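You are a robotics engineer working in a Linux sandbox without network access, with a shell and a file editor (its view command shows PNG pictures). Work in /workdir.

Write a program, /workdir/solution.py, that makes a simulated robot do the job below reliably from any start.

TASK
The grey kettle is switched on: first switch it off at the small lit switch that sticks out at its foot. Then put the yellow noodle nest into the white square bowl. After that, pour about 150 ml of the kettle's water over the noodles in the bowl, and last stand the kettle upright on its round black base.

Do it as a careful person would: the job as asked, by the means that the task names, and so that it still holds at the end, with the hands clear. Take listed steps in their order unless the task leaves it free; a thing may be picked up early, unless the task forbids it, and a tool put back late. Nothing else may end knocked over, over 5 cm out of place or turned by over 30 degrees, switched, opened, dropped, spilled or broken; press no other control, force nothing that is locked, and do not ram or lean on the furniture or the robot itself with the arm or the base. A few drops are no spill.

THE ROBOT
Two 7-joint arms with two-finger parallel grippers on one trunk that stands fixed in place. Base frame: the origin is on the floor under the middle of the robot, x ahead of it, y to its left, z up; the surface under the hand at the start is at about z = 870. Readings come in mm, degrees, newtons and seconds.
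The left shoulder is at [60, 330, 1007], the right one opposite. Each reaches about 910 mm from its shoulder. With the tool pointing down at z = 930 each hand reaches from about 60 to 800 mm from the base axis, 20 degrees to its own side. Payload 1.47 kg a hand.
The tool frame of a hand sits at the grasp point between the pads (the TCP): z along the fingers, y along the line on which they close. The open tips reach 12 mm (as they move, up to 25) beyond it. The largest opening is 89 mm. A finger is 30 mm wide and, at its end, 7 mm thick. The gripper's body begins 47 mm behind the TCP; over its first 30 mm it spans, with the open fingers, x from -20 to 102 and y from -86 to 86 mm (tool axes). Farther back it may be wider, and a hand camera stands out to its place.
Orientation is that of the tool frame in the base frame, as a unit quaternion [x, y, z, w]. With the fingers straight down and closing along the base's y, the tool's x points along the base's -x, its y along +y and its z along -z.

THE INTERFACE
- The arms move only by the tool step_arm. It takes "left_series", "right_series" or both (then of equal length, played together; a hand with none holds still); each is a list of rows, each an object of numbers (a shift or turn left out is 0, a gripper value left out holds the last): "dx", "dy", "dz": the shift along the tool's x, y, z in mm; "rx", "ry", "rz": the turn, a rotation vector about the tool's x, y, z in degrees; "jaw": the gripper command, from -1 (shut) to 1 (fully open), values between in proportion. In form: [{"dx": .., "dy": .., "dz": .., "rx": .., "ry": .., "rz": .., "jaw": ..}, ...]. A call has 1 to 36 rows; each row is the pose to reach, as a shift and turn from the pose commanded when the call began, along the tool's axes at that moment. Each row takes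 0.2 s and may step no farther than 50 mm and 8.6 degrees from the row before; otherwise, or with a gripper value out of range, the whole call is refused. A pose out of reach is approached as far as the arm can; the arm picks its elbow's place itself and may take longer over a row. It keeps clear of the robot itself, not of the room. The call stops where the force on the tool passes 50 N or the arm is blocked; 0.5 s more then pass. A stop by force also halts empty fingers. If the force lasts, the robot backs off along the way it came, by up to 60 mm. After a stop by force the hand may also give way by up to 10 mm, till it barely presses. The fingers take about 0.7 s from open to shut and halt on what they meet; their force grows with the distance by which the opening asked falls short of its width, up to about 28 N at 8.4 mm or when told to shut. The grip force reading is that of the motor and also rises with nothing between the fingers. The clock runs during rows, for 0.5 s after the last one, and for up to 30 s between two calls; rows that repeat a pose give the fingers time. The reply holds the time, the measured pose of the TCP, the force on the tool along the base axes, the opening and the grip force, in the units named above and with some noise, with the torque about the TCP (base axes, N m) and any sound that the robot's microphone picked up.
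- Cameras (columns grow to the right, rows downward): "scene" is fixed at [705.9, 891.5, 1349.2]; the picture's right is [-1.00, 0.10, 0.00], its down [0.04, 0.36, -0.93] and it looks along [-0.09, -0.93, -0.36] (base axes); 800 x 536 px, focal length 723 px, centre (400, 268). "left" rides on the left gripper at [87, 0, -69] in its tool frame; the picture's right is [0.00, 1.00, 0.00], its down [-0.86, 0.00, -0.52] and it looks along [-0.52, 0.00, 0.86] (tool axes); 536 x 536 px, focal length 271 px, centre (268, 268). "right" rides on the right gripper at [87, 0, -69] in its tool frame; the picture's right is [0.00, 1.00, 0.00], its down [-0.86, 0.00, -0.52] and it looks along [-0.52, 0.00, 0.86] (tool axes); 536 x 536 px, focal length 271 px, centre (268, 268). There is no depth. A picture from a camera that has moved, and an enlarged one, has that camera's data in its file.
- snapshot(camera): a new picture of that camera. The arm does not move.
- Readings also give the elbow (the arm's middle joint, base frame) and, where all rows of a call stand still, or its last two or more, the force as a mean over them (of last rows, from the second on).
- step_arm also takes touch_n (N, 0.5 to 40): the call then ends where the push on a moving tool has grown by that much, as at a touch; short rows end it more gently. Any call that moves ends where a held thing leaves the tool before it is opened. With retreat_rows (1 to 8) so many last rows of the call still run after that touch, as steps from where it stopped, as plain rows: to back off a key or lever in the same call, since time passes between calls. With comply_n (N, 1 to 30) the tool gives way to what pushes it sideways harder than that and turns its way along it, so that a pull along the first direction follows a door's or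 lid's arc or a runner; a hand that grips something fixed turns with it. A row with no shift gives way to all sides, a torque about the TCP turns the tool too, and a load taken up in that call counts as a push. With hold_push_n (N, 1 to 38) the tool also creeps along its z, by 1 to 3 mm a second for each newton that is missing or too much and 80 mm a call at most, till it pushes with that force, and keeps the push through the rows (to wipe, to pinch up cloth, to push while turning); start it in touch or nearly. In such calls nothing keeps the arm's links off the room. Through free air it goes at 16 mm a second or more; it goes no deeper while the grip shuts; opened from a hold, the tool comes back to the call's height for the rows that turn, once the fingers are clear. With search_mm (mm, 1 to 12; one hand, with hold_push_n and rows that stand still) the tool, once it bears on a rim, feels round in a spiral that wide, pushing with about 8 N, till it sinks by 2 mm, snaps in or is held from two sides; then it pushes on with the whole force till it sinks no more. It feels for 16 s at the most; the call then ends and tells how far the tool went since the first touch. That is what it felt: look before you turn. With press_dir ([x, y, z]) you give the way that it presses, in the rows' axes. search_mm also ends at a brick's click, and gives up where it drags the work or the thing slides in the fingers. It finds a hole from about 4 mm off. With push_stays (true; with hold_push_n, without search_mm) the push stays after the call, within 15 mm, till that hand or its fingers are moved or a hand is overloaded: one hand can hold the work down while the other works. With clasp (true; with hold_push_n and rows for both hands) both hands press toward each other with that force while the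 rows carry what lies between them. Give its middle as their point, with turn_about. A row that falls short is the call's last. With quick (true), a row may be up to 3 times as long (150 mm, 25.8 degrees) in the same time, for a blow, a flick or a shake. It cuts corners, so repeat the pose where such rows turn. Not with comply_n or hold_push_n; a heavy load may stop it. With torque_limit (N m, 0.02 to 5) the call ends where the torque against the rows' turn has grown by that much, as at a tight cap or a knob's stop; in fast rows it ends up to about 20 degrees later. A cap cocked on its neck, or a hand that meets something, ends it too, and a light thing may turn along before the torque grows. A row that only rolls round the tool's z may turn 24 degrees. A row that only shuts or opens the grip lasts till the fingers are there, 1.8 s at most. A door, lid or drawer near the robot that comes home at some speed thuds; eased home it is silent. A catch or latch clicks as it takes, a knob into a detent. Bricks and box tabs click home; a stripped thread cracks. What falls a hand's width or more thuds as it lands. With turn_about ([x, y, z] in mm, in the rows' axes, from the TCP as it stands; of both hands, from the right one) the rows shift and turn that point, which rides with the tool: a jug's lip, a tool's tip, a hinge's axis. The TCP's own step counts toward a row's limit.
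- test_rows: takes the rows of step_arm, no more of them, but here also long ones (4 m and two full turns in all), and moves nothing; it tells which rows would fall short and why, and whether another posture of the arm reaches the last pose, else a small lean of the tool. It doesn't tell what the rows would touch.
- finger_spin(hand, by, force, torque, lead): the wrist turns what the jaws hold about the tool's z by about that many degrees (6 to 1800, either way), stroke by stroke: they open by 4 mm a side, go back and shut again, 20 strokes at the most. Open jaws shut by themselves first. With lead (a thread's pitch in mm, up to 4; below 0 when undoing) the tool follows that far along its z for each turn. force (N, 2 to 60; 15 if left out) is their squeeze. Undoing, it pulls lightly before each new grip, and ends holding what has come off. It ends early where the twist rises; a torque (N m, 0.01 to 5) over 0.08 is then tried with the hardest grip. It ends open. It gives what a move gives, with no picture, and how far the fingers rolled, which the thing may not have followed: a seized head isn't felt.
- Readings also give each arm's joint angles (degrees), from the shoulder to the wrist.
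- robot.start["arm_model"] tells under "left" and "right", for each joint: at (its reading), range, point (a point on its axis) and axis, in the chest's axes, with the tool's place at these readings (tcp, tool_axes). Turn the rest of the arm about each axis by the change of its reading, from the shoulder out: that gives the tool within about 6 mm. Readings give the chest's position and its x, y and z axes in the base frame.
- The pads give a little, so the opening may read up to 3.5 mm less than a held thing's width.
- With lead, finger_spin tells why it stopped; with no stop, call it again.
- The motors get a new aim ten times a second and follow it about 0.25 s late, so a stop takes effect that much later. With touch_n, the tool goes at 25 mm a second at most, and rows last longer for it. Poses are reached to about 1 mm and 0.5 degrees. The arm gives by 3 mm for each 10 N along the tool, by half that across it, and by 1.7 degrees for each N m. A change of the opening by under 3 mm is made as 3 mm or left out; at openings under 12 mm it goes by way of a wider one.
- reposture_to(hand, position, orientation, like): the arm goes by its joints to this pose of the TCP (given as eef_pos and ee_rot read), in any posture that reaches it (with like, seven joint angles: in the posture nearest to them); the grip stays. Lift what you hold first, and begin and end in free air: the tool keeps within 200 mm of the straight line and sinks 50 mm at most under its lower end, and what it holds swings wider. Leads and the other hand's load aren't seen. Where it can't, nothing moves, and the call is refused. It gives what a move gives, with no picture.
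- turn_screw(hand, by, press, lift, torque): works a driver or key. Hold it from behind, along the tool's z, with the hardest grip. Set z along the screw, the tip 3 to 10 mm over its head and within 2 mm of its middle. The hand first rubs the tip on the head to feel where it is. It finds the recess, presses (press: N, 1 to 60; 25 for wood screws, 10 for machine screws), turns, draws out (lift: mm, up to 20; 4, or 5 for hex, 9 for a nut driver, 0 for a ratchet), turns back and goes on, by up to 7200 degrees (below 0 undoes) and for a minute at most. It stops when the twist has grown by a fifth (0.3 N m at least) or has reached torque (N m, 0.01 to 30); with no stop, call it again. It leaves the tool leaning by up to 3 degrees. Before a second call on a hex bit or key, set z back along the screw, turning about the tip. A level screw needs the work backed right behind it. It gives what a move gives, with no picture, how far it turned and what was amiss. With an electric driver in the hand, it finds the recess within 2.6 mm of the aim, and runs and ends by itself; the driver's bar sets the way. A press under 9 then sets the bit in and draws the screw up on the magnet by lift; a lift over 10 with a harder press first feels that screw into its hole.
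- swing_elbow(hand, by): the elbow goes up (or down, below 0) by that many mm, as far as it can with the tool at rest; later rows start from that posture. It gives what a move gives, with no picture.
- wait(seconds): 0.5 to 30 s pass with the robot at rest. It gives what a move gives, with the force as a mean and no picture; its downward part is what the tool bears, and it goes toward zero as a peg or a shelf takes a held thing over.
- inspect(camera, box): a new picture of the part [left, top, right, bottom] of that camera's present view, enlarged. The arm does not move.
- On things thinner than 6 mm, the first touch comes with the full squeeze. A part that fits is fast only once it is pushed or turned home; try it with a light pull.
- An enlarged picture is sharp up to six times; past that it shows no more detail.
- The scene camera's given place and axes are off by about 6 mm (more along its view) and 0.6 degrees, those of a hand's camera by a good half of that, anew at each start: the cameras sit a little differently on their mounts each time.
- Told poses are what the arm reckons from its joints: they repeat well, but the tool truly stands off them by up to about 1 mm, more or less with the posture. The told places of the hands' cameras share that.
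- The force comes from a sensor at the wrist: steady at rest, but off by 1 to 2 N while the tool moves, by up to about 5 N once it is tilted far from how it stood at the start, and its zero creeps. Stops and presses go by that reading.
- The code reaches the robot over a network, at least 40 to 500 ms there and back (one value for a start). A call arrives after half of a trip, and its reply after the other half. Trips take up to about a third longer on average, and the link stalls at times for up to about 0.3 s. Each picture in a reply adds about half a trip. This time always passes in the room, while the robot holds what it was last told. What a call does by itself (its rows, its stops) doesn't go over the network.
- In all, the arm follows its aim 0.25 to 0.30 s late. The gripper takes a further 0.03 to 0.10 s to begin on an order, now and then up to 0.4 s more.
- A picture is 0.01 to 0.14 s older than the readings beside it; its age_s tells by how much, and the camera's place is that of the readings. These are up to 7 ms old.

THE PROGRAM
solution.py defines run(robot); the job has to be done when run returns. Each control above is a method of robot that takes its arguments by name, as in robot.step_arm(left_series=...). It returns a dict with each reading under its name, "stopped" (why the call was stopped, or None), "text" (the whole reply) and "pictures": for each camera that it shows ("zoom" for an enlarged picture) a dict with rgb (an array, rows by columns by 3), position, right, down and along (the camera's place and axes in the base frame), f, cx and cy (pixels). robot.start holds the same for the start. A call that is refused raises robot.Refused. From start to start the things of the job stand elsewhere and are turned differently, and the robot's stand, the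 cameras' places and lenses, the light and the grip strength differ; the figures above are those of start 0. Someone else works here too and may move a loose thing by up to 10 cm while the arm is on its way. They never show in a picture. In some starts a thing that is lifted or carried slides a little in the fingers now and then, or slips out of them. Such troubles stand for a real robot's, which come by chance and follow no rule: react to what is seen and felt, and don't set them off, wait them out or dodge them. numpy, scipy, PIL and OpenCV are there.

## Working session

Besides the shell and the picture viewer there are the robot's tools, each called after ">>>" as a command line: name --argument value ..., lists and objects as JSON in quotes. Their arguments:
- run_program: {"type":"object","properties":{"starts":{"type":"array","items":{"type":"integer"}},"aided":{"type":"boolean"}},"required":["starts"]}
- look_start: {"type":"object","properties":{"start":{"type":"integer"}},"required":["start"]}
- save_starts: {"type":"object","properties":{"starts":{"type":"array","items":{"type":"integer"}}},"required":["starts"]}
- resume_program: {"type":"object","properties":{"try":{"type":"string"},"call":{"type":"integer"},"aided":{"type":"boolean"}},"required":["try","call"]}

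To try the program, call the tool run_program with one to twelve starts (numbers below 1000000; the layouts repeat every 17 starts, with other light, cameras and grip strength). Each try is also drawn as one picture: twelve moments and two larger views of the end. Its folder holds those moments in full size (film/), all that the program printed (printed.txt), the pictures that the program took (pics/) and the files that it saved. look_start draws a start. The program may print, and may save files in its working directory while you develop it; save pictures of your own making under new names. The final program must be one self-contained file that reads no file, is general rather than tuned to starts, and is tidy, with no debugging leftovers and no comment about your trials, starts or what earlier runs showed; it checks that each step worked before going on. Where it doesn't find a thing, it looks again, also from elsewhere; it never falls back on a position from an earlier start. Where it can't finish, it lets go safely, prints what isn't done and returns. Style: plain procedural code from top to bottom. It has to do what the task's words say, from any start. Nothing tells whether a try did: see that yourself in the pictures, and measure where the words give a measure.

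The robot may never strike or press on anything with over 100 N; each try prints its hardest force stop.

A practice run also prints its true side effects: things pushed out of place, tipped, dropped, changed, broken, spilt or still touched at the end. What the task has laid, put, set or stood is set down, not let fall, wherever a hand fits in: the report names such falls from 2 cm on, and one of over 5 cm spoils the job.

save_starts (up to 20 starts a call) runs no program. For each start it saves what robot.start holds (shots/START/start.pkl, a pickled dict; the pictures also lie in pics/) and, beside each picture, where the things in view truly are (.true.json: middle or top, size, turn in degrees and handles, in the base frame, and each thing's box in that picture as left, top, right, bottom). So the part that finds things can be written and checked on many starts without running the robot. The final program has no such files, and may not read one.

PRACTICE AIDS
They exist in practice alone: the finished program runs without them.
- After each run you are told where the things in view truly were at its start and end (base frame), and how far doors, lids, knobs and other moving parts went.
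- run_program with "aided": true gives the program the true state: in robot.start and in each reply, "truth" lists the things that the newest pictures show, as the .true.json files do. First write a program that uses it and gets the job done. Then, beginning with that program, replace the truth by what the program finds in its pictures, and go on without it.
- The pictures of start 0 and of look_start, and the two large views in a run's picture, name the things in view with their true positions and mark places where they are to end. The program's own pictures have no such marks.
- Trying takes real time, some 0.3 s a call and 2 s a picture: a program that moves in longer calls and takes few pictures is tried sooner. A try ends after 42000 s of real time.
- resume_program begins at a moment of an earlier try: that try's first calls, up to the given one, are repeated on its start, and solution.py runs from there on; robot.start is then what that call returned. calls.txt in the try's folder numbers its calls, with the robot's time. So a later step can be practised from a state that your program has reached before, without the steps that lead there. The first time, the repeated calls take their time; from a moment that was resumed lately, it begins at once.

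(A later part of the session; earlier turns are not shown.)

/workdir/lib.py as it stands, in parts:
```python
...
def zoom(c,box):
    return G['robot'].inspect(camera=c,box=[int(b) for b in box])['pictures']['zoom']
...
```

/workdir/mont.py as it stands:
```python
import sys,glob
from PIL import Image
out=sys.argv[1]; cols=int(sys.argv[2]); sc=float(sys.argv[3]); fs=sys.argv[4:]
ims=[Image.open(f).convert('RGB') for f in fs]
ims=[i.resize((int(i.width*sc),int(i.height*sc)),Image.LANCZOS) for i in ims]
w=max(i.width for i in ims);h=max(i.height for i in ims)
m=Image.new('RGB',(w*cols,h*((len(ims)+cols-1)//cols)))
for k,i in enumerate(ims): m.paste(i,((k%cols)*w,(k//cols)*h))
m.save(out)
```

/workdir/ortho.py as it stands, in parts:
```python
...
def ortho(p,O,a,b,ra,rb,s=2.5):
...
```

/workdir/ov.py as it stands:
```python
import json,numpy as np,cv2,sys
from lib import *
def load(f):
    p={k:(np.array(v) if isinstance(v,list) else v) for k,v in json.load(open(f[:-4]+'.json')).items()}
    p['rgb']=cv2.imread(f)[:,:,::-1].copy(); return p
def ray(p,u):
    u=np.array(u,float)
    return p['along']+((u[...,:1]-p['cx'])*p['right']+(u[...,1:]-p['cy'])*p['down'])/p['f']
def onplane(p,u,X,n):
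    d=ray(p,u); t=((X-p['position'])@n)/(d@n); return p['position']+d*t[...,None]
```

```bash
cd /workdir; cat ortho.py; cat runs/007_start13/printed.txt | cut -c1-260 | tail -32; python3 mont.py pics/m.png 6 0.4 shots/{0,1,2,3,4,5,6,7,8,9,10,11,12,13,14,15,16}/pics/000_scene.png
```

```text
from ov import *
def ortho(p,O,a,b,ra,rb,s=2.5):
    A=np.arange(ra[0],ra[1],1/s);B=np.arange(rb[1],rb[0],-1/s)
    X=O+A[None,:,None]*a+B[:,None,None]*b
    u=proj(p,X).astype(np.float32)-0.5
    im=cv2.remap(p['rgb'],u[...,0],u[...,1],cv2.INTER_CUBIC)
    im=(255*(im/255.)**0.7).astype(np.uint8)
    for x in range(int(np.ceil(ra[0]/20))*20,ra[1],20):
        c=int((x-ra[0])*s); im[::4,c]=(255,255,0); cv2.putText(im,str(x),(c+1,10),0,0.33,(255,0,0))
    for y in range(int(np.ceil(rb[0]/20))*20+20,rb[1],20):
        c=int((rb[1]-y)*s); im[c,::4]=(255,255,0); cv2.putText(im,str(y),(1,c-1),0,0.33,(255,0,0))
    return im
if __name__=='__main__':
    K=np.array([860,-1.8,0])
    d='runs/007_start13/pics/'
    a=ortho(load(d+'005_zoom.png'),K,hd(-90),UP,(-100,160),(860,1130))
    b=ortho(load(d+'008_zoom.png'),K+UP*1081,hd(-90),hd(0),(-100,160),(-135,135))
    cv2.imwrite('pics/m.png',np.hstack([a,b])[:,:,::-1])
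           t=8.3 p=[ 659.9  -41.8 1100. ] yaw=0.1 pit=15.2 ry=0.001 F=[0.9, 0.5, -0.1] T=[-0.04, 0.03, -0.09] gap=88.9 gf=0.0 q=[26, 8, 5, 110, -107, 32, 118]
[ 30.23  26.69  -6.25  61.49 -13.46  44.06  21.45] 0.008169081324300437
           t=12.2 p=[ 750.   -31.6 1230.1] yaw=10.0 pit=40.1 ry=0.002 F=[0.2, 0.2, 0.0] T=[-0.03, 0.03, -0.02] gap=88.9 gf=0.1 q=[29, 27, -5, 61, -14, 44, 22]
[ -6.5   15.13  -0.26 115.23 -67.21 -44.25  46.71] 0.011289190418212853
           t=16.0 p=[ 669.5 -191.5 1100.3] yaw=34.9 pit=15.0 ry=0.005 F=[0.4, 0.6, 0.1] T=[-0.03, 0.03, -0.03] gap=88.9 gf=0.0 q=[-6, 15, 0, 116, -67, -44, 46]
[ 54.88  23.85 -12.    87.78 -82.75  49.62 105.15] 0.01037494057355558
           t=19.9 p=[ 659.6   68.7 1119.9] yaw=-10.0 pit=15.1 ry=0.003 F=[0.3, 0.5, -0.1] T=[-0.04, 0.0, -0.09] gap=88.9 gf=0.2 q=[54, 24, -11, 88, -83, 50, 105]
[-16.9   15.44  39.11 120.69  14.43  -0.05 -27.47] 0.009552345528803173
           t=24.6 p=[ 670.5 -110.6  990.2] yaw=30.2 pit=42.1 ry=-0.001 F=[0.3, 0.9, 0.1] T=[-0.1, 0.06, -0.05] gap=88.9 gf=0.0 q=[-17, 16, 39, 120, 14, 0, -27]
           t=26.0 p=[725.3 -79.8 933.4] yaw=30.1 pit=42.0 ry=0.002 F=[0.2, 0.6, 0.5] T=[-0.09, 0.05, -0.04] gap=42.5 gf=0.0 q=[0, 30, 23, 108, 7, -3, -22]
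           t=28.1 p=[747.  -67.1 910.3] yaw=29.5 pit=42.0 ry=0.002 F=[0.21, 0.56, -0.06] T=[-0.08, 0.03, -0.04] gap=42.5 gf=0.1 q=[6, 36, 18, 101, 7, -3, -21]
           t=29.9 p=[747.4 -67.8 910.5] yaw=29.3 pit=42.1 ry=0.003 F=[1.48, -0.04, 0.05] T=[-0.07, 0.03, -0.23] gap=26.1 gf=19.1 q=[6, 36, 18, 101, 7, -4, -21]
   K  {'kettle switch': [[764.0, -57.0, 899.0], [[759.0, -60.0, 901.0]], 13.9], 'kettle': [[860.0, -33.0, 984.0], -90.0, 0, [[860.0, -127.0, 999.0]]]}
           t=31.3 p=[747.5 -67.6 911.5] yaw=29.5 pit=43.5 ry=0.002 F=[3.11, 0.14, -0.35] T=[0.15, 0.04, -0.23] gap=26.1 gf=18.9 q=[7, 36, 17, 100, 7, -1, -20]
   K  {'kettle switch': [[764.0, -57.0, 899.0], [[759.0, -60.0, 902.0]], 13.0], 'kettle': [[860.0, -33.0, 984.0], -90.0, 0, [[860.0, -127.0, 999.0]]]}
           t=32.8 p=[747.7 -67.5 913.7] yaw=29.7 pit=46.0 ry=-0.000 F=[2.91, -0.69, -1.32] T=[-0.17, -0.07, 0.06] gap=26.1 gf=19.1 q=[9, 35, 14, 99, 6, 4, -19]
   K  {'kettle switch': [[764.0, -57.0, 900.0], [[759.0, -60.0, 903.0]], 11.2], 'kettle': [[860.0, -33.0, 984.0], -90.0, 0, [[860.0, -127.0, 999.0]]]}
           t=34.2 p=[747.8 -67.  915.6] yaw=29.4 pit=48.0 ry=0.000 F=[3.08, -0.78, -1.77] T=[-0.04, 0.1, -0.22] gap=26.1 gf=19.2 q=[10, 35, 12, 97, 6, 7, -17]
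   K  {'kettle switch': [[764.0, -57.0, 902.0], [[759.0, -59.0, 905.0]], 9.3], 'kettle': [[860.0, -33.0, 984.0], -90.0, 0, [[859.0, -127.0, 999.0]]]}
           t=35.7 p=[748.  -66.9 917.7] yaw=29.5 pit=50.1 ry=-0.000 F=[1.39, 0.05, -1.66] T=[-0.1, 0.15, -0.29] gap=26.1 gf=18.5 q=[11, 35, 11, 95, 5, 11, -16]
   K  {'kettle switch': [[763.0, -57.0, 903.0], [[759.0, -59.0, 907.0]], 7.0], 'kettle': [[860.0, -33.0, 984.0], -90.0, 0, [[859.0, -127.0, 999.0]]]}
           t=37.1 p=[748.4 -66.6 920.2] yaw=29.7 pit=51.8 ry=-0.001 F=[0.17, 0.02, -1.28] T=[0.0, 0.22, -0.14] gap=26.1 gf=18.0 q=[12, 35, 10, 94, 5, 14, -16]
   K  {'kettle switch': [[763.0, -57.0, 905.0], [[759.0, -59.0, 909.0]], 4.3], 'kettle': [[860.0, -33.0, 984.0], -90.0, 0, [[859.0, -127.0, 999.0]]]}
   NOTE heard: click
           t=39.4 p=[748.6 -66.6 923.2] yaw=29.8 pit=53.7 ry=-0.003 F=[0.11, 0.17, 0.91] T=[0.03, 0.03, -0.19] gap=26.1 gf=18.5 q=[13, 35, 9, 92, 4, 18, -15]
   K  {'kettle switch': [[763.0, -57.0, 908.0], [[759.0, -59.0, 911.0]], 0.7], 'kettle': [[860.0, -33.0, 984.0], -90.0, 0, [[859.0, -127.0, 999.0]]]}
           t=40.8 p=[748.9 -66.2 923.9] yaw=29.4 pit=55.5 ry=0.001 F=[0.54, 1.06, 1.49] T=[0.01, -0.05, -0.25] gap=26.1 gf=18.6 q=[14, 35, 8, 90, 4, 21, -13]
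   K  {'kettle switch': [[763.0, -57.0, 908.0], [[759.0, -59.0, 912.0]], 0.1], 'kettle': [[860.0, -33.0, 984.0], -90.0, 0, [[859.0, -127.0, 999.0]]]}
           t=43.2 p=[749.  -66.2 924.1] yaw=29.1 pit=56.1 ry=0.005 F=[0.36, 0.68, 0.45] T=[-0.05, 0.01, -0.02] gap=42.5 gf=0.2 q=[14, 35, 8, 89, 3, 22, -13]
   K  {'kettle switch': [[763.0, -57.0, 908.0], [[759.0, -59.0, 912.0]], 0.0], 'kettle': [[860.0, -33.0, 984.0], -90.0, 0, [[859.0, -127.0, 999.0]]]}
   K  {'kettle switch': [[763.0, -57.0, 908.0], [[759.0, -59.0, 912.0]], 0.0], 'kettle': [[860.0, -33.0, 984.0], -90.0, 0, [[859.0, -127.0, 999.0]]]}
           t=47.1 p=[ 671.5 -111.6 1050.7] yaw=15.1 pit=40.2 ry=0.001 F=[0.1, 0.5, -0.2] T=[-0.04, 0.0, -0.04] gap=42.5 gf=0.1 q=[29, 7, -10, 118, -17, 5, 20]
```

View /workdir/pics/m.png

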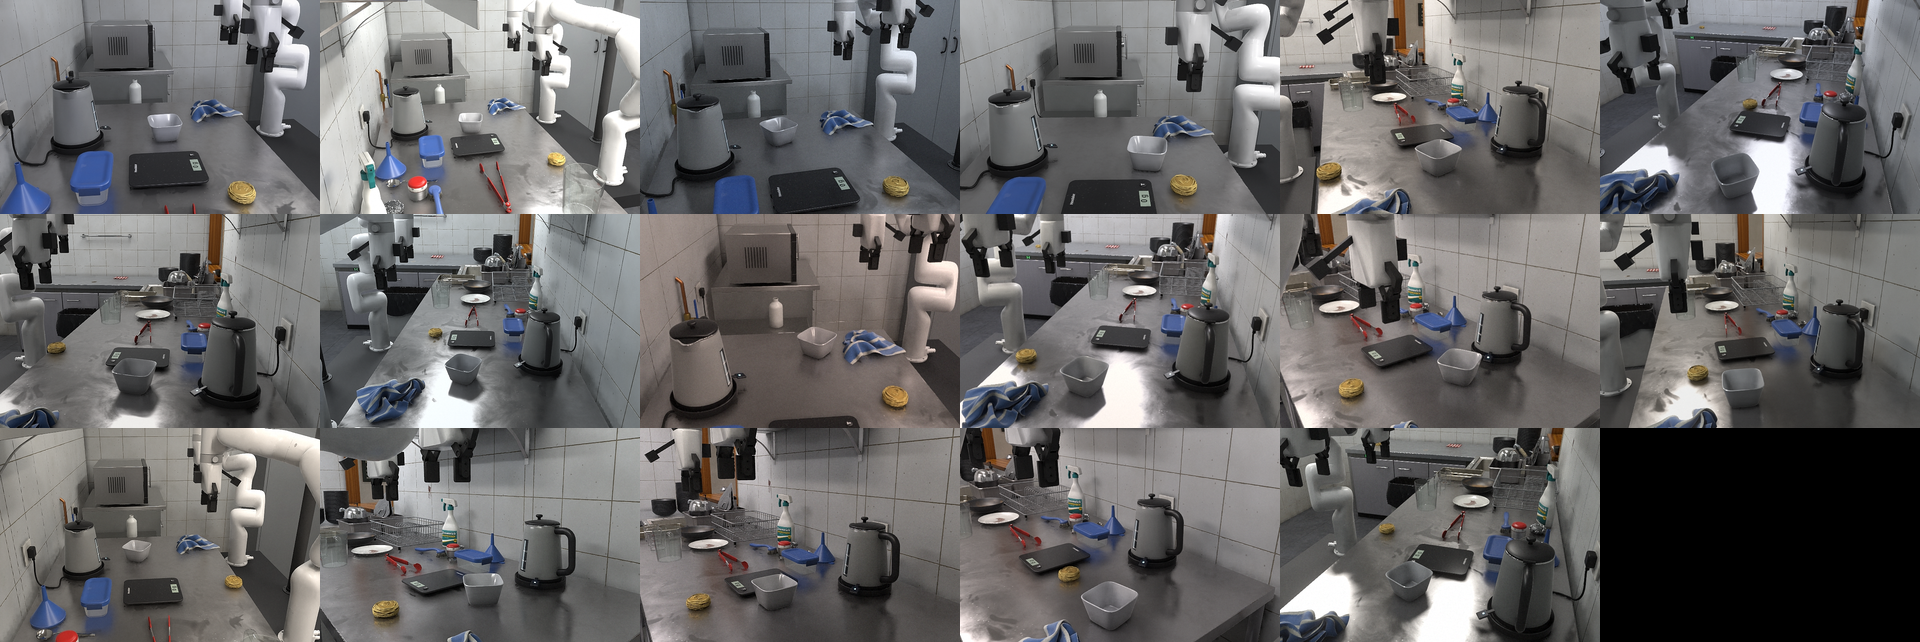

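```bash
cd /workdir; cat > t.py <<'E'
from ortho import *
import pickle
out=[]
for s,h in [(3,'left'),(12,'left'),(1,'left'),(4,'right'),(5,'right')]:
    st=pickle.load(open(f'shots/{s}/start.pkl','rb'))
    p=load(f'shots/{s}/pics/000_scene.png')
    P=np.array(st[h+'_eef_pos']);R=Rot.from_quat(st[h+'_ee_rot']).as_matrix()
    print(s,P,R.T@(p['position']-P),R[:,0])
    out.append(ortho(p,P,R[:,0],-R[:,2],(-90,130),(-30,260),1.8))
cv2.imwrite('pics/m.png',np.hstack(out)[:,:,::-1])
E
python3 t.py
```

```text
3 [ 386.2   64.5 1172.3] [-156.3  657.  -161.8] [-1.  0.  0.]
12 [ 365.1  141.6 1213.9] [-267.83  992.44 -277.33] [-1.  0. -0.]
1 [ 349.3  176.8 1208.5] [-505.6 1120.1 -294.4] [-1.  0.  0.]
4 [ 353.  -167.7 1193.9] [  84.88 -636.44 -103.66] [-1. -0.  0.]
5 [ 358.8 -156.7 1173.8] [-449.4 -510.2 -227.4] [-1.  0.  0.]
```

View /workdir/pics/m.png

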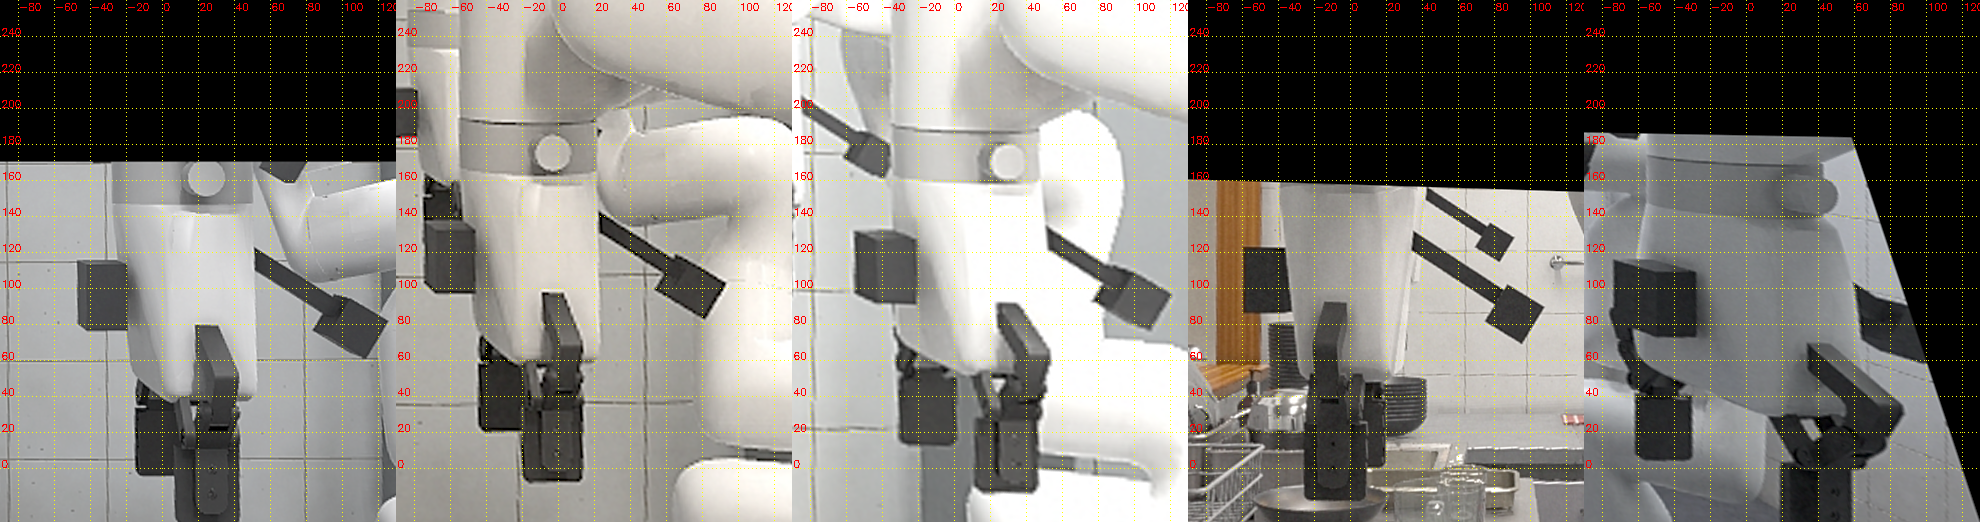

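```bash
cd /workdir
grep -v "^     \[" runs/009_start13/printed.txt | cut -c1-230 | sed -n 1,70p; cat runs/009_start13/calls.txt | tail -3
```

```text
at         t=58.2 p=[ 860.1 -124.9 1022.4] yaw=-2.2 pit=37.0 ry=0.051 F=[-0.17, 0.19, 0.41] T=[0.0, 0.0, 0.01] gap=46.4 gf=0.1 q=[26, 46, -17, 68, -18, 19, 33]
shut     foot=[860.63  -1.2  887.52] up=[-0.32 -0.39] yaw=-90.0 tilt=0 rel=[122.3   0.5 135.2 -37.3  -3.6  -1.2] F=[-0.14, 0.85, 0.13] T=[-0.43, 0.39, -0.1] gap=22.6
lifted   foot=[855.37  -1.09 931.98] up=[ 2.27 -0.69] yaw=-89.8 tilt=3 rel=[122.6  -1.2 136.5 -34.8  -1.4  -1.1] F=[0.12, 0.74, -12.92] T=[-1.4, -0.01, -0.07] gap=24.2
           t=68.3 p=[ 859.9 -125.3 1066.9] yaw=-1.1 pit=37.1 ry=0.017 F=[0.12, 0.74, -12.92] T=[-1.4, -0.01, -0.07] gap=24.2 gf=27.5 q=[24, 43, -14, 64, -16, 24, 30]
           t=70.0 p=[ 832.6 -123.  1095.7] yaw=5.1 pit=36.8 ry=0.057 F=[0.5, 0.7, -12.9] T=[-1.36, -0.23, -0.12] gap=24.2 gf=28.1 q=[21, 34, -8, 74, -15, 20, 20]
           t=71.8 p=[ 803.7 -120.6 1123.2] yaw=12.3 pit=36.8 ry=0.058 F=[0.1, 0.9, -13.0] T=[-1.29, -0.37, -0.09] gap=24.2 gf=27.8 q=[14, 27, 2, 81, -10, 19, 7]
           t=74.3 p=[ 776.1 -119.9 1150. ] yaw=20.3 pit=37.0 ry=0.060 F=[0.5, 0.9, -12.9] T=[-1.26, -0.52, -0.08] gap=24.2 gf=27.9 q=[5, 21, 13, 86, -1, 20, -9]
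           t=76.5 p=[ 748.  -115.3 1151. ] yaw=27.4 pit=36.8 ry=0.059 F=[0.5, 0.7, -12.5] T=[-1.18, -0.63, -0.03] gap=24.2 gf=28.0 q=[-3, 17, 22, 92, 10, 20, -24]
           t=78.0 p=[ 720.5 -114.4 1151.2] yaw=35.3 pit=36.9 ry=0.050 F=[0.9, 0.7, -12.9] T=[-1.11, -0.8, -0.02] gap=24.2 gf=28.2 q=[-12, 13, 31, 97, 24, 23, -41]
           t=79.6 p=[ 692.5 -112.3 1150.7] yaw=42.4 pit=37.0 ry=0.062 F=[0.1, 0.6, -13.0] T=[-0.98, -0.9, 0.01] gap=24.2 gf=28.0 q=[-18, 9, 36, 100, 36, 29, -57]
ready    foot=[ 605.05  -33.19 1009.47] up=[0.49 3.4 ] yaw=-43.7 tilt=4 rel=[122.7  -2.4 136.9 -34.3  -1.   -1.6] F=[0.55, 0.71, -12.82] T=[-0.95, -0.91, 0.01] gap=24.2
tilt11     t=90.1 p=[ 691.9 -112.6 1150.3] yaw=34.6 pit=35.7 ry=0.247 F=[0.37, 0.65, -12.77] T=[-0.83, -0.8, -0.02] gap=24.2 gf=27.3 q=[-16, 7, 35, 104, 30, 20, -59]
         foot=[624.19 -53.36 990.13] up=[-7.03 10.7 ] yaw=-43.9 tilt=13 rel=[122.6  -2.5 136.8 -34.5  -1.3  -1.5] F=[0.37, 0.65, -12.77] T=[-0.83, -0.8, -0.02] gap=24.2
tilt22     t=96.0 p=[ 692.7 -111.8 1150.8] yaw=27.0 pit=33.1 ry=0.427 F=[0.32, 0.89, -12.99] T=[-0.71, -0.64, -0.08] gap=24.2 gf=27.5 q=[-13, 6, 34, 109, 20, 11, -56]
         foot=[648.84 -73.49 976.62] up=[-14.42  17.73] yaw=-44.6 tilt=24 rel=[122.5  -2.4 136.8 -34.8  -1.7  -1. ] F=[0.32, 0.89, -12.99] T=[-0.71, -0.64, -0.08] gap=24.2
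tilt33     t=101.9 p=[ 691.7 -112.9 1150.8] yaw=21.1 pit=29.0 ry=0.591 F=[0.36, 0.89, -12.03] T=[-0.44, -0.36, -0.04] gap=22.6 gf=28.3 q=[-8, 5, 28, 113, 2, 1, -48]
         foot=[670.59 -93.76 969.93] up=[-20.78  23.02] yaw=-45.1 tilt=33 rel=[121.8  -2.2 136.7 -35.3  -3.4  -1. ] F=[0.36, 0.89, -12.03] T=[-0.44, -0.36, -0.04] gap=22.6
tilt44     t=108.6 p=[ 693.2 -110.5 1150.9] yaw=15.9 pit=24.1 ry=0.738 F=[0.71, 0.7, -12.98] T=[-0.31, -0.24, -0.05] gap=22.6 gf=28.2 q=[17, 6, -5, 110, -53, -4, -2]
         foot=[ 696.55 -117.52  967.61] up=[-26.73  29.44] yaw=-44.6 tilt=45 rel=[121.8  -2.7 137.1 -35.2  -3.4  -1.4] F=[0.71, 0.7, -12.98] T=[-0.31, -0.24, -0.05] gap=22.6
tilt55     t=114.4 p=[ 691.6 -111.  1149.4] yaw=12.1 pit=18.2 ry=0.853 F=[0.45, 0.76, -12.99] T=[-0.09, -0.04, -0.08] gap=22.6 gf=28.0 q=[26, 8, -13, 101, -113, 0, 52]
         foot=[ 720.   -142.01  971.24] up=[-31.67  34.39] yaw=-45.5 tilt=55 rel=[121.   -2.1 137.3 -35.2  -3.7  -1.3] F=[0.45, 0.76, -12.99] T=[-0.09, -0.04, -0.08] gap=22.6
tilt58   foot=[ 740.25 -163.77  970.38] up=[-32.62  35.51] yaw=-45.1 tilt=58 rel=[121.   -1.8 137.  -35.1  -3.7  -1.2] F=[0.57, 0.7, -12.9] T=[-0.02, 0.02, -0.07] gap=22.6
tilt60   foot=[ 743.45 -166.53  975.77] up=[-33.66  36.19] yaw=-45.1 tilt=60 rel=[120.9  -2.1 136.8 -34.9  -3.6  -1.2] F=[0.61, 0.68, -12.88] T=[0.01, 0.05, -0.06] gap=22.6
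tilt62   foot=[ 743.61 -165.8   977.82] up=[-34.26  37.04] yaw=-45.2 tilt=62 rel=[121.   -2.6 137.1 -35.   -3.6  -1.1] F=[0.51, 0.6, -13.0] T=[0.07, 0.08, -0.08] gap=22.6
tilt64   foot=[ 743.52 -165.94  980.09] up=[-35.03  37.56] yaw=-44.9 tilt=64 rel=[120.8  -2.2 136.8 -35.2  -3.6  -1.3] F=[0.52, 0.96, -12.97] T=[0.1, 0.09, -0.12] gap=22.6
tilt66   foot=[ 743.38 -165.61  984.02] up=[-35.47  38.07] yaw=-45.4 tilt=66 rel=[120.7  -2.3 136.7 -35.1  -3.8  -1.3] F=[0.48, 0.77, -12.98] T=[0.12, 0.18, -0.1] gap=22.6
tilt68   foot=[ 743.22 -166.34  987.04] up=[-35.98  38.82] yaw=-44.7 tilt=68 rel=[120.6  -2.4 136.9 -35.1  -3.8  -1.2] F=[0.43, 0.86, -13.11] T=[0.17, 0.16, -0.12] gap=22.6
tilt70   foot=[ 743.62 -164.81  990.49] up=[-36.57  39.07] yaw=-45.2 tilt=70 rel=[120.7  -2.7 137.3 -35.1  -3.9  -1.3] F=[0.47, 0.59, -13.08] T=[0.22, 0.21, -0.05] gap=22.6
tilt72   foot=[ 744.02 -166.41  994.96] up=[-37.05  39.91] yaw=-45.8 tilt=72 rel=[120.8  -2.4 136.8 -34.9  -3.7  -1. ] F=[0.61, 0.81, -13.03] T=[0.25, 0.25, -0.13] gap=22.6
tilt74   foot=[ 743.87 -163.85  996.82] up=[-37.43  40.06] yaw=-46.9 tilt=74 rel=[120.7  -2.2 137.1 -35.2  -3.9  -1. ] F=[0.4, 0.58, -12.63] T=[0.27, 0.36, -0.07] gap=22.6
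tilt76   foot=[ 741.22 -165.12 1002.01] up=[-37.7   40.74] yaw=-45.5 tilt=76 rel=[120.6  -2.5 137.  -34.9  -4.   -1.1] F=[0.76, 0.57, -12.8] T=[0.32, 0.36, -0.1] gap=22.6
tilt78   foot=[ 740.82 -163.47 1002.97] up=[-37.93  40.94] yaw=-45.4 tilt=77 rel=[120.5  -2.6 137.3 -34.9  -4.   -1.2] F=[0.83, 0.77, -12.36] T=[0.34, 0.34, -0.12] gap=22.6
55       foot=[ 721.14 -142.22  973.95] up=[-31.84  34.41] yaw=-45.4 tilt=55 rel=[121.4  -2.  137.1 -35.   -3.7  -1. ] F=[0.4, 0.54, -12.19] T=[-0.08, -0.05, -0.07] gap=22.6
           t=182.9 p=[ 692.5 -111.  1152.1] yaw=12.5 pit=18.2 ry=0.854 F=[0.4, 0.54, -12.19] T=[-0.08, -0.05, -0.07] gap=22.6 gf=27.8 q=[23, 8, -10, 101, -112, 0, 50]
0        foot=[ 604.72  -26.65 1011.13] up=[1.23 1.16] yaw=-45.1 tilt=2 rel=[122.5  -2.2 137.5 -35.1  -3.1  -1. ] F=[0.42, 0.63, -12.02] T=[-0.97, -0.85, -0.02] gap=22.6
           t=194.0 p=[ 692.5 -112.2 1148.5] yaw=42.5 pit=36.7 ry=0.056 F=[0.42, 0.63, -12.02] T=[-0.97, -0.85, -0.02] gap=22.6 gf=27.9 q=[-23, 9, 41, 101, 35, 27, -56]
{'name': 'square bowl', 'centre': [575.0, 8.0, 904.0], 'size': [116.0, 116.0, 69.0], 'yaw': -40.0, 'tilt': 0, 'foot_top_z': [870.0, 939.0]} {'name': 'kettle', 'centre': [629.0, -47.0, 1108.0], 'size': [219.0, 156.0, 196.0], 'yaw':
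82 190.2 s step_arm
83 194.0 s wait
84 194.3 s inspect
```

```bash
cd /workdir; ls; cat vol.py | head -30; python3 - <<'E'
import pickle
st=pickle.load(open('/workdir/shots/10/start.pkl','rb'))
print(st.keys()); print({k:(v if k!='rgb' else v.shape) for k,v in st['pictures']['left'].items()})
E
```

```text
e1.py
e2.py
e3.py
e4.py
e5.py
emu.py
kin.py
lay.py
lib.py
mont.py
ortho.py
ov.py
p1_motion.py
pics
runs
scan.py
shots
solution.py
start0
summ.py
t.py
vol.py
import numpy as np
g=np.mgrid[-80:80:2.,-80:80:2.,4:196:2.].reshape(3,-1).T+1
r=76-(g[:,2]-10)*(76-58)/184
g=g[np.hypot(g[:,0],g[:,1])<r]
for t in range(50,92,4):
    s,c=np.sin(np.radians(t)),np.cos(np.radians(t))
    print(t,[int(((g[:,0]-lx)*s+(g[:,2]-194)*c<0).sum()*8/1000) for lx in (-77,-58)])
dict_keys(['stopped', 'text', 'time_s', 'left_eef_pos', 'left_ee_rot', 'left_contact_force', 'left_torque', 'left_finger_gap', 'left_grasp_force', 'left_joint angles', 'left_elbow', 'right_eef_pos', 'right_ee_rot', 'right_contact_force', 'right_torque', 'right_finger_gap', 'right_grasp_force', 'right_joint angles', 'right_elbow', 'chest position', 'chest axes', 'pictures', 'arm_model'])
{'position': array([ 213.1,  115. , 1340.1]), 'right': array([-5.e-04,  1.e+00, -6.e-04]), 'down': array([8.560e-01, 8.000e-04, 5.169e-01]), 'along': array([ 5.169e-01, -2.000e-04, -8.560e-01]), 'f': 271.2, 'cx': 268.0, 'cy': 268.0, 'age_s': 0.048, 'rgb': (536, 536, 3)}
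```

```bash
cd /workdir; python3 mont.py pics/m.png 4 0.85 shots/{0,5,10,12}/pics/000_left.png shots/{0,5,10,12}/pics/000_right.png
```

```text
(no output)
```

View /workdir/pics/m.png

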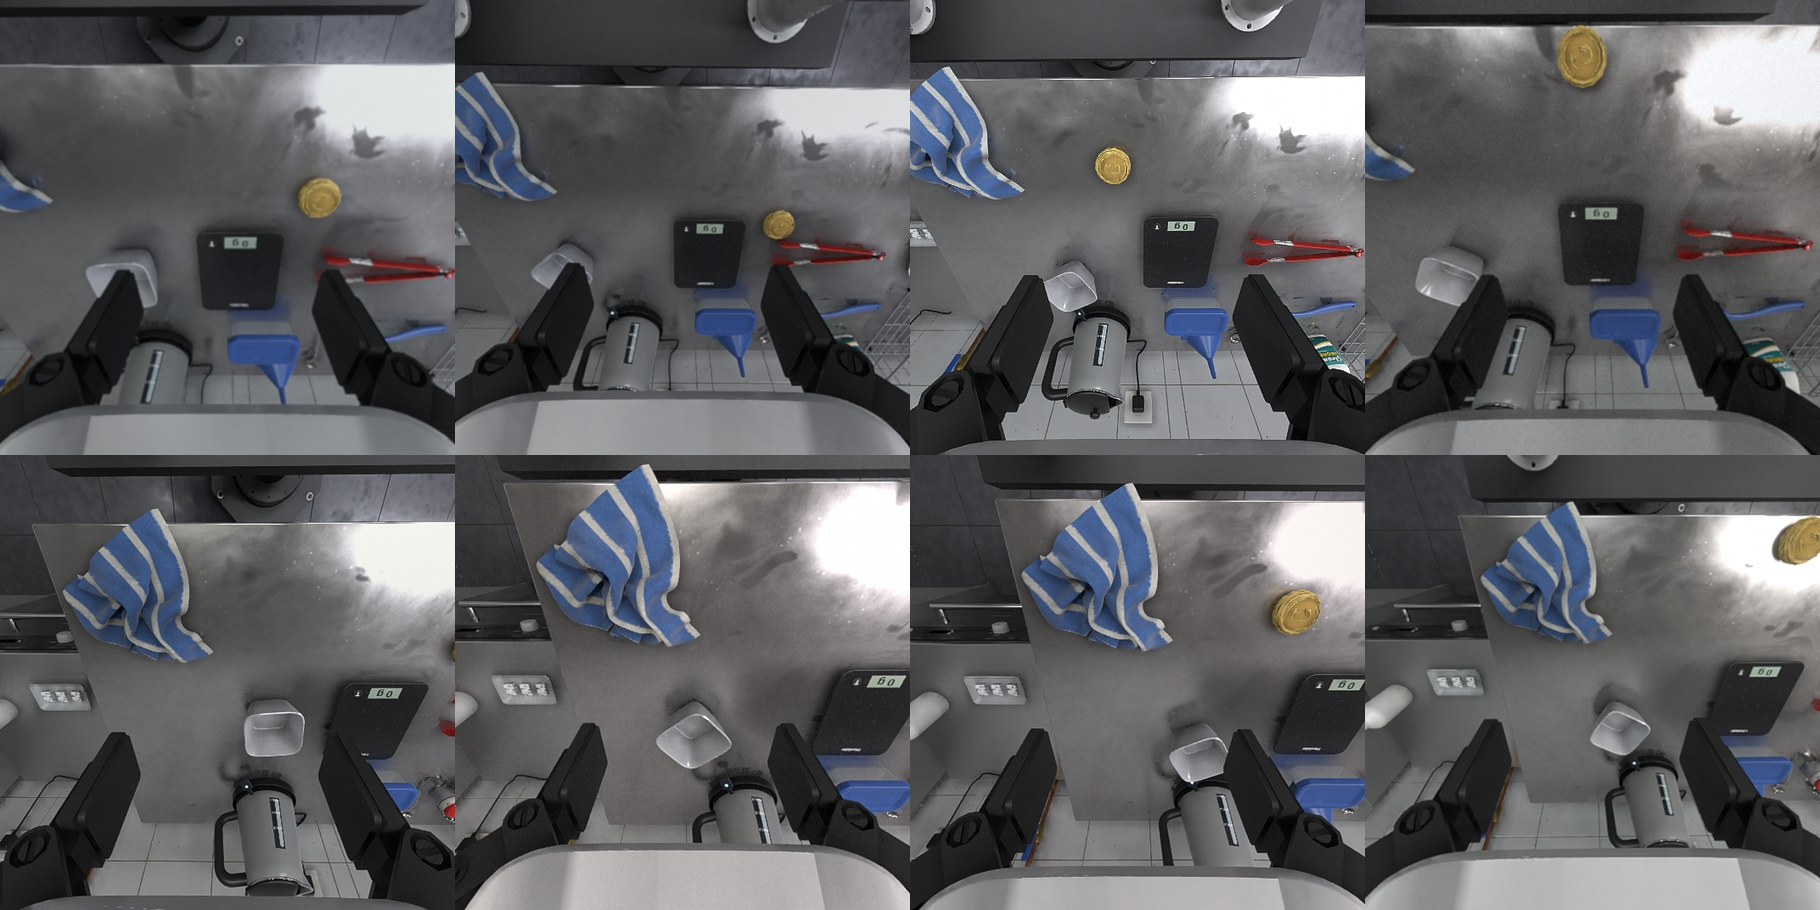

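```bash
cd /workdir; df -h . | tail -1; python3 vol.py; python3 - <<'E'
import json,glob,pickle,numpy as np
from PIL import Image
from scipy.spatial.transform import Rotation as Rot
for f in sorted(glob.glob('runs/00[79]*/pics/*zoom.png'))[:7]:
    j=json.load(open(f[:-4]+'.json')); print(f,Image.open(f).size,j['f'],j['cx'],j['cy'])
for s in range(17):
    st=pickle.load(open(f'shots/{s}/start.pkl','rb'))
    o=[]
    for h in('left','right'):
        p=st['pictures'][h];R=Rot.from_quat(st[h+'_ee_rot']).as_matrix()
        o+=[(R.T@(p['position']-st[h+'_eef_pos'])).round(),(R.T@p['along']).round(2),p['f']]
    print(s,*o,st['pictures']['scene']['f'])
E
```

```text
/dev/vda        252G  1.5G   80G   2% /
50 [1525, 1841]
54 [1302, 1673]
58 [1075, 1467]
62 [860, 1254]
66 [663, 1046]
70 [486, 849]
74 [329, 666]
78 [197, 496]
82 [92, 342]
86 [22, 206]
90 [0, 94]
runs/007_start13/pics/005_zoom.png (536, 536) 538.5 295.8 333.5
runs/007_start13/pics/008_zoom.png (536, 536) 538.5 250.1 254.1
runs/007_start13/pics/012_zoom.png (536, 536) 538.5 311.7 381.2
runs/007_start13/pics/015_zoom.png (536, 536) 538.5 178.7 319.6
runs/009_start13/pics/075_zoom.png (800, 536) 1315.6 385.7 176.9
runs/009_start13/pics/104_zoom.png (800, 536) 1315.6 385.7 176.9
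runs/009_start13/pics/111_zoom.png (800, 536) 2819.1 369.4 -214.4
0 [ 87.   1. -69.] [-0.52 -0.    0.86] 271.2 [ 88.   0. -69.] [-0.52 -0.    0.86] 271.2 723.1
1 [ 87.   1. -69.] [-0.52 -0.    0.86] 271.2 [ 87.   1. -69.] [-0.52 -0.    0.86] 271.2 736.3
2 [ 86.   0. -69.] [-0.52  0.    0.86] 271.2 [ 86.   1. -69.] [-0.52  0.    0.86] 271.2 736.3
3 [ 87.   1. -69.] [-0.52 -0.    0.86] 271.2 [ 87.   1. -69.] [-0.52 -0.    0.86] 271.2 736.3
4 [ 87.   1. -69.] [-0.52 -0.    0.86] 271.2 [ 87.   1. -69.] [-0.52 -0.    0.86] 271.2 718.9
5 [ 87.   0. -69.] [-0.52  0.    0.86] 271.2 [ 87.  -0. -68.] [-0.52  0.    0.86] 271.2 649.4
6 [ 87.  -1. -69.] [-0.52  0.    0.86] 271.2 [ 86.  -0. -69.] [-0.51  0.    0.86] 271.2 736.3
7 [ 86.  -1. -69.] [-0.52 -0.    0.86] 271.2 [ 86.  -0. -69.] [-0.52 -0.    0.86] 271.2 736.3
8 [ 87.  -0. -69.] [-0.52 -0.    0.86] 271.2 [ 86.  -1. -69.] [-0.52 -0.    0.86] 271.2 736.3
9 [ 88.  -0. -69.] [-0.52  0.    0.86] 271.2 [ 87.  -1. -69.] [-0.52 -0.    0.86] 271.2 736.3
10 [ 86.  -0. -69.] [-0.52 -0.    0.86] 271.2 [ 86.   1. -69.] [-0.52  0.    0.86] 271.2 736.3
11 [ 87.   1. -70.] [-0.52 -0.    0.86] 271.2 [ 87.   1. -69.] [-0.52  0.    0.86] 271.2 702.8
12 [ 87.  -1. -69.] [-0.52  0.    0.86] 271.2 [ 86.  -0. -69.] [-0.52  0.    0.86] 271.2 736.3
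13 [ 87.  -1. -69.] [-0.52  0.    0.86] 271.2 [ 86.  -1. -69.] [-0.52  0.    0.86] 271.2 736.3
14 [ 87.   1. -69.] [-0.52 -0.    0.86] 271.2 [ 87.   0. -69.] [-0.52 -0.    0.86] 271.2 736.3
15 [ 86.  -0. -70.] [-0.52 -0.    0.86] 271.2 [ 86.   0. -69.] [-0.52  0.    0.86] 271.2 736.3
16 [ 86.  -0. -69.] [-0.52 -0.    0.86] 271.2 [ 86.   1. -69.] [-0.52  0.    0.86] 271.2 736.3
```

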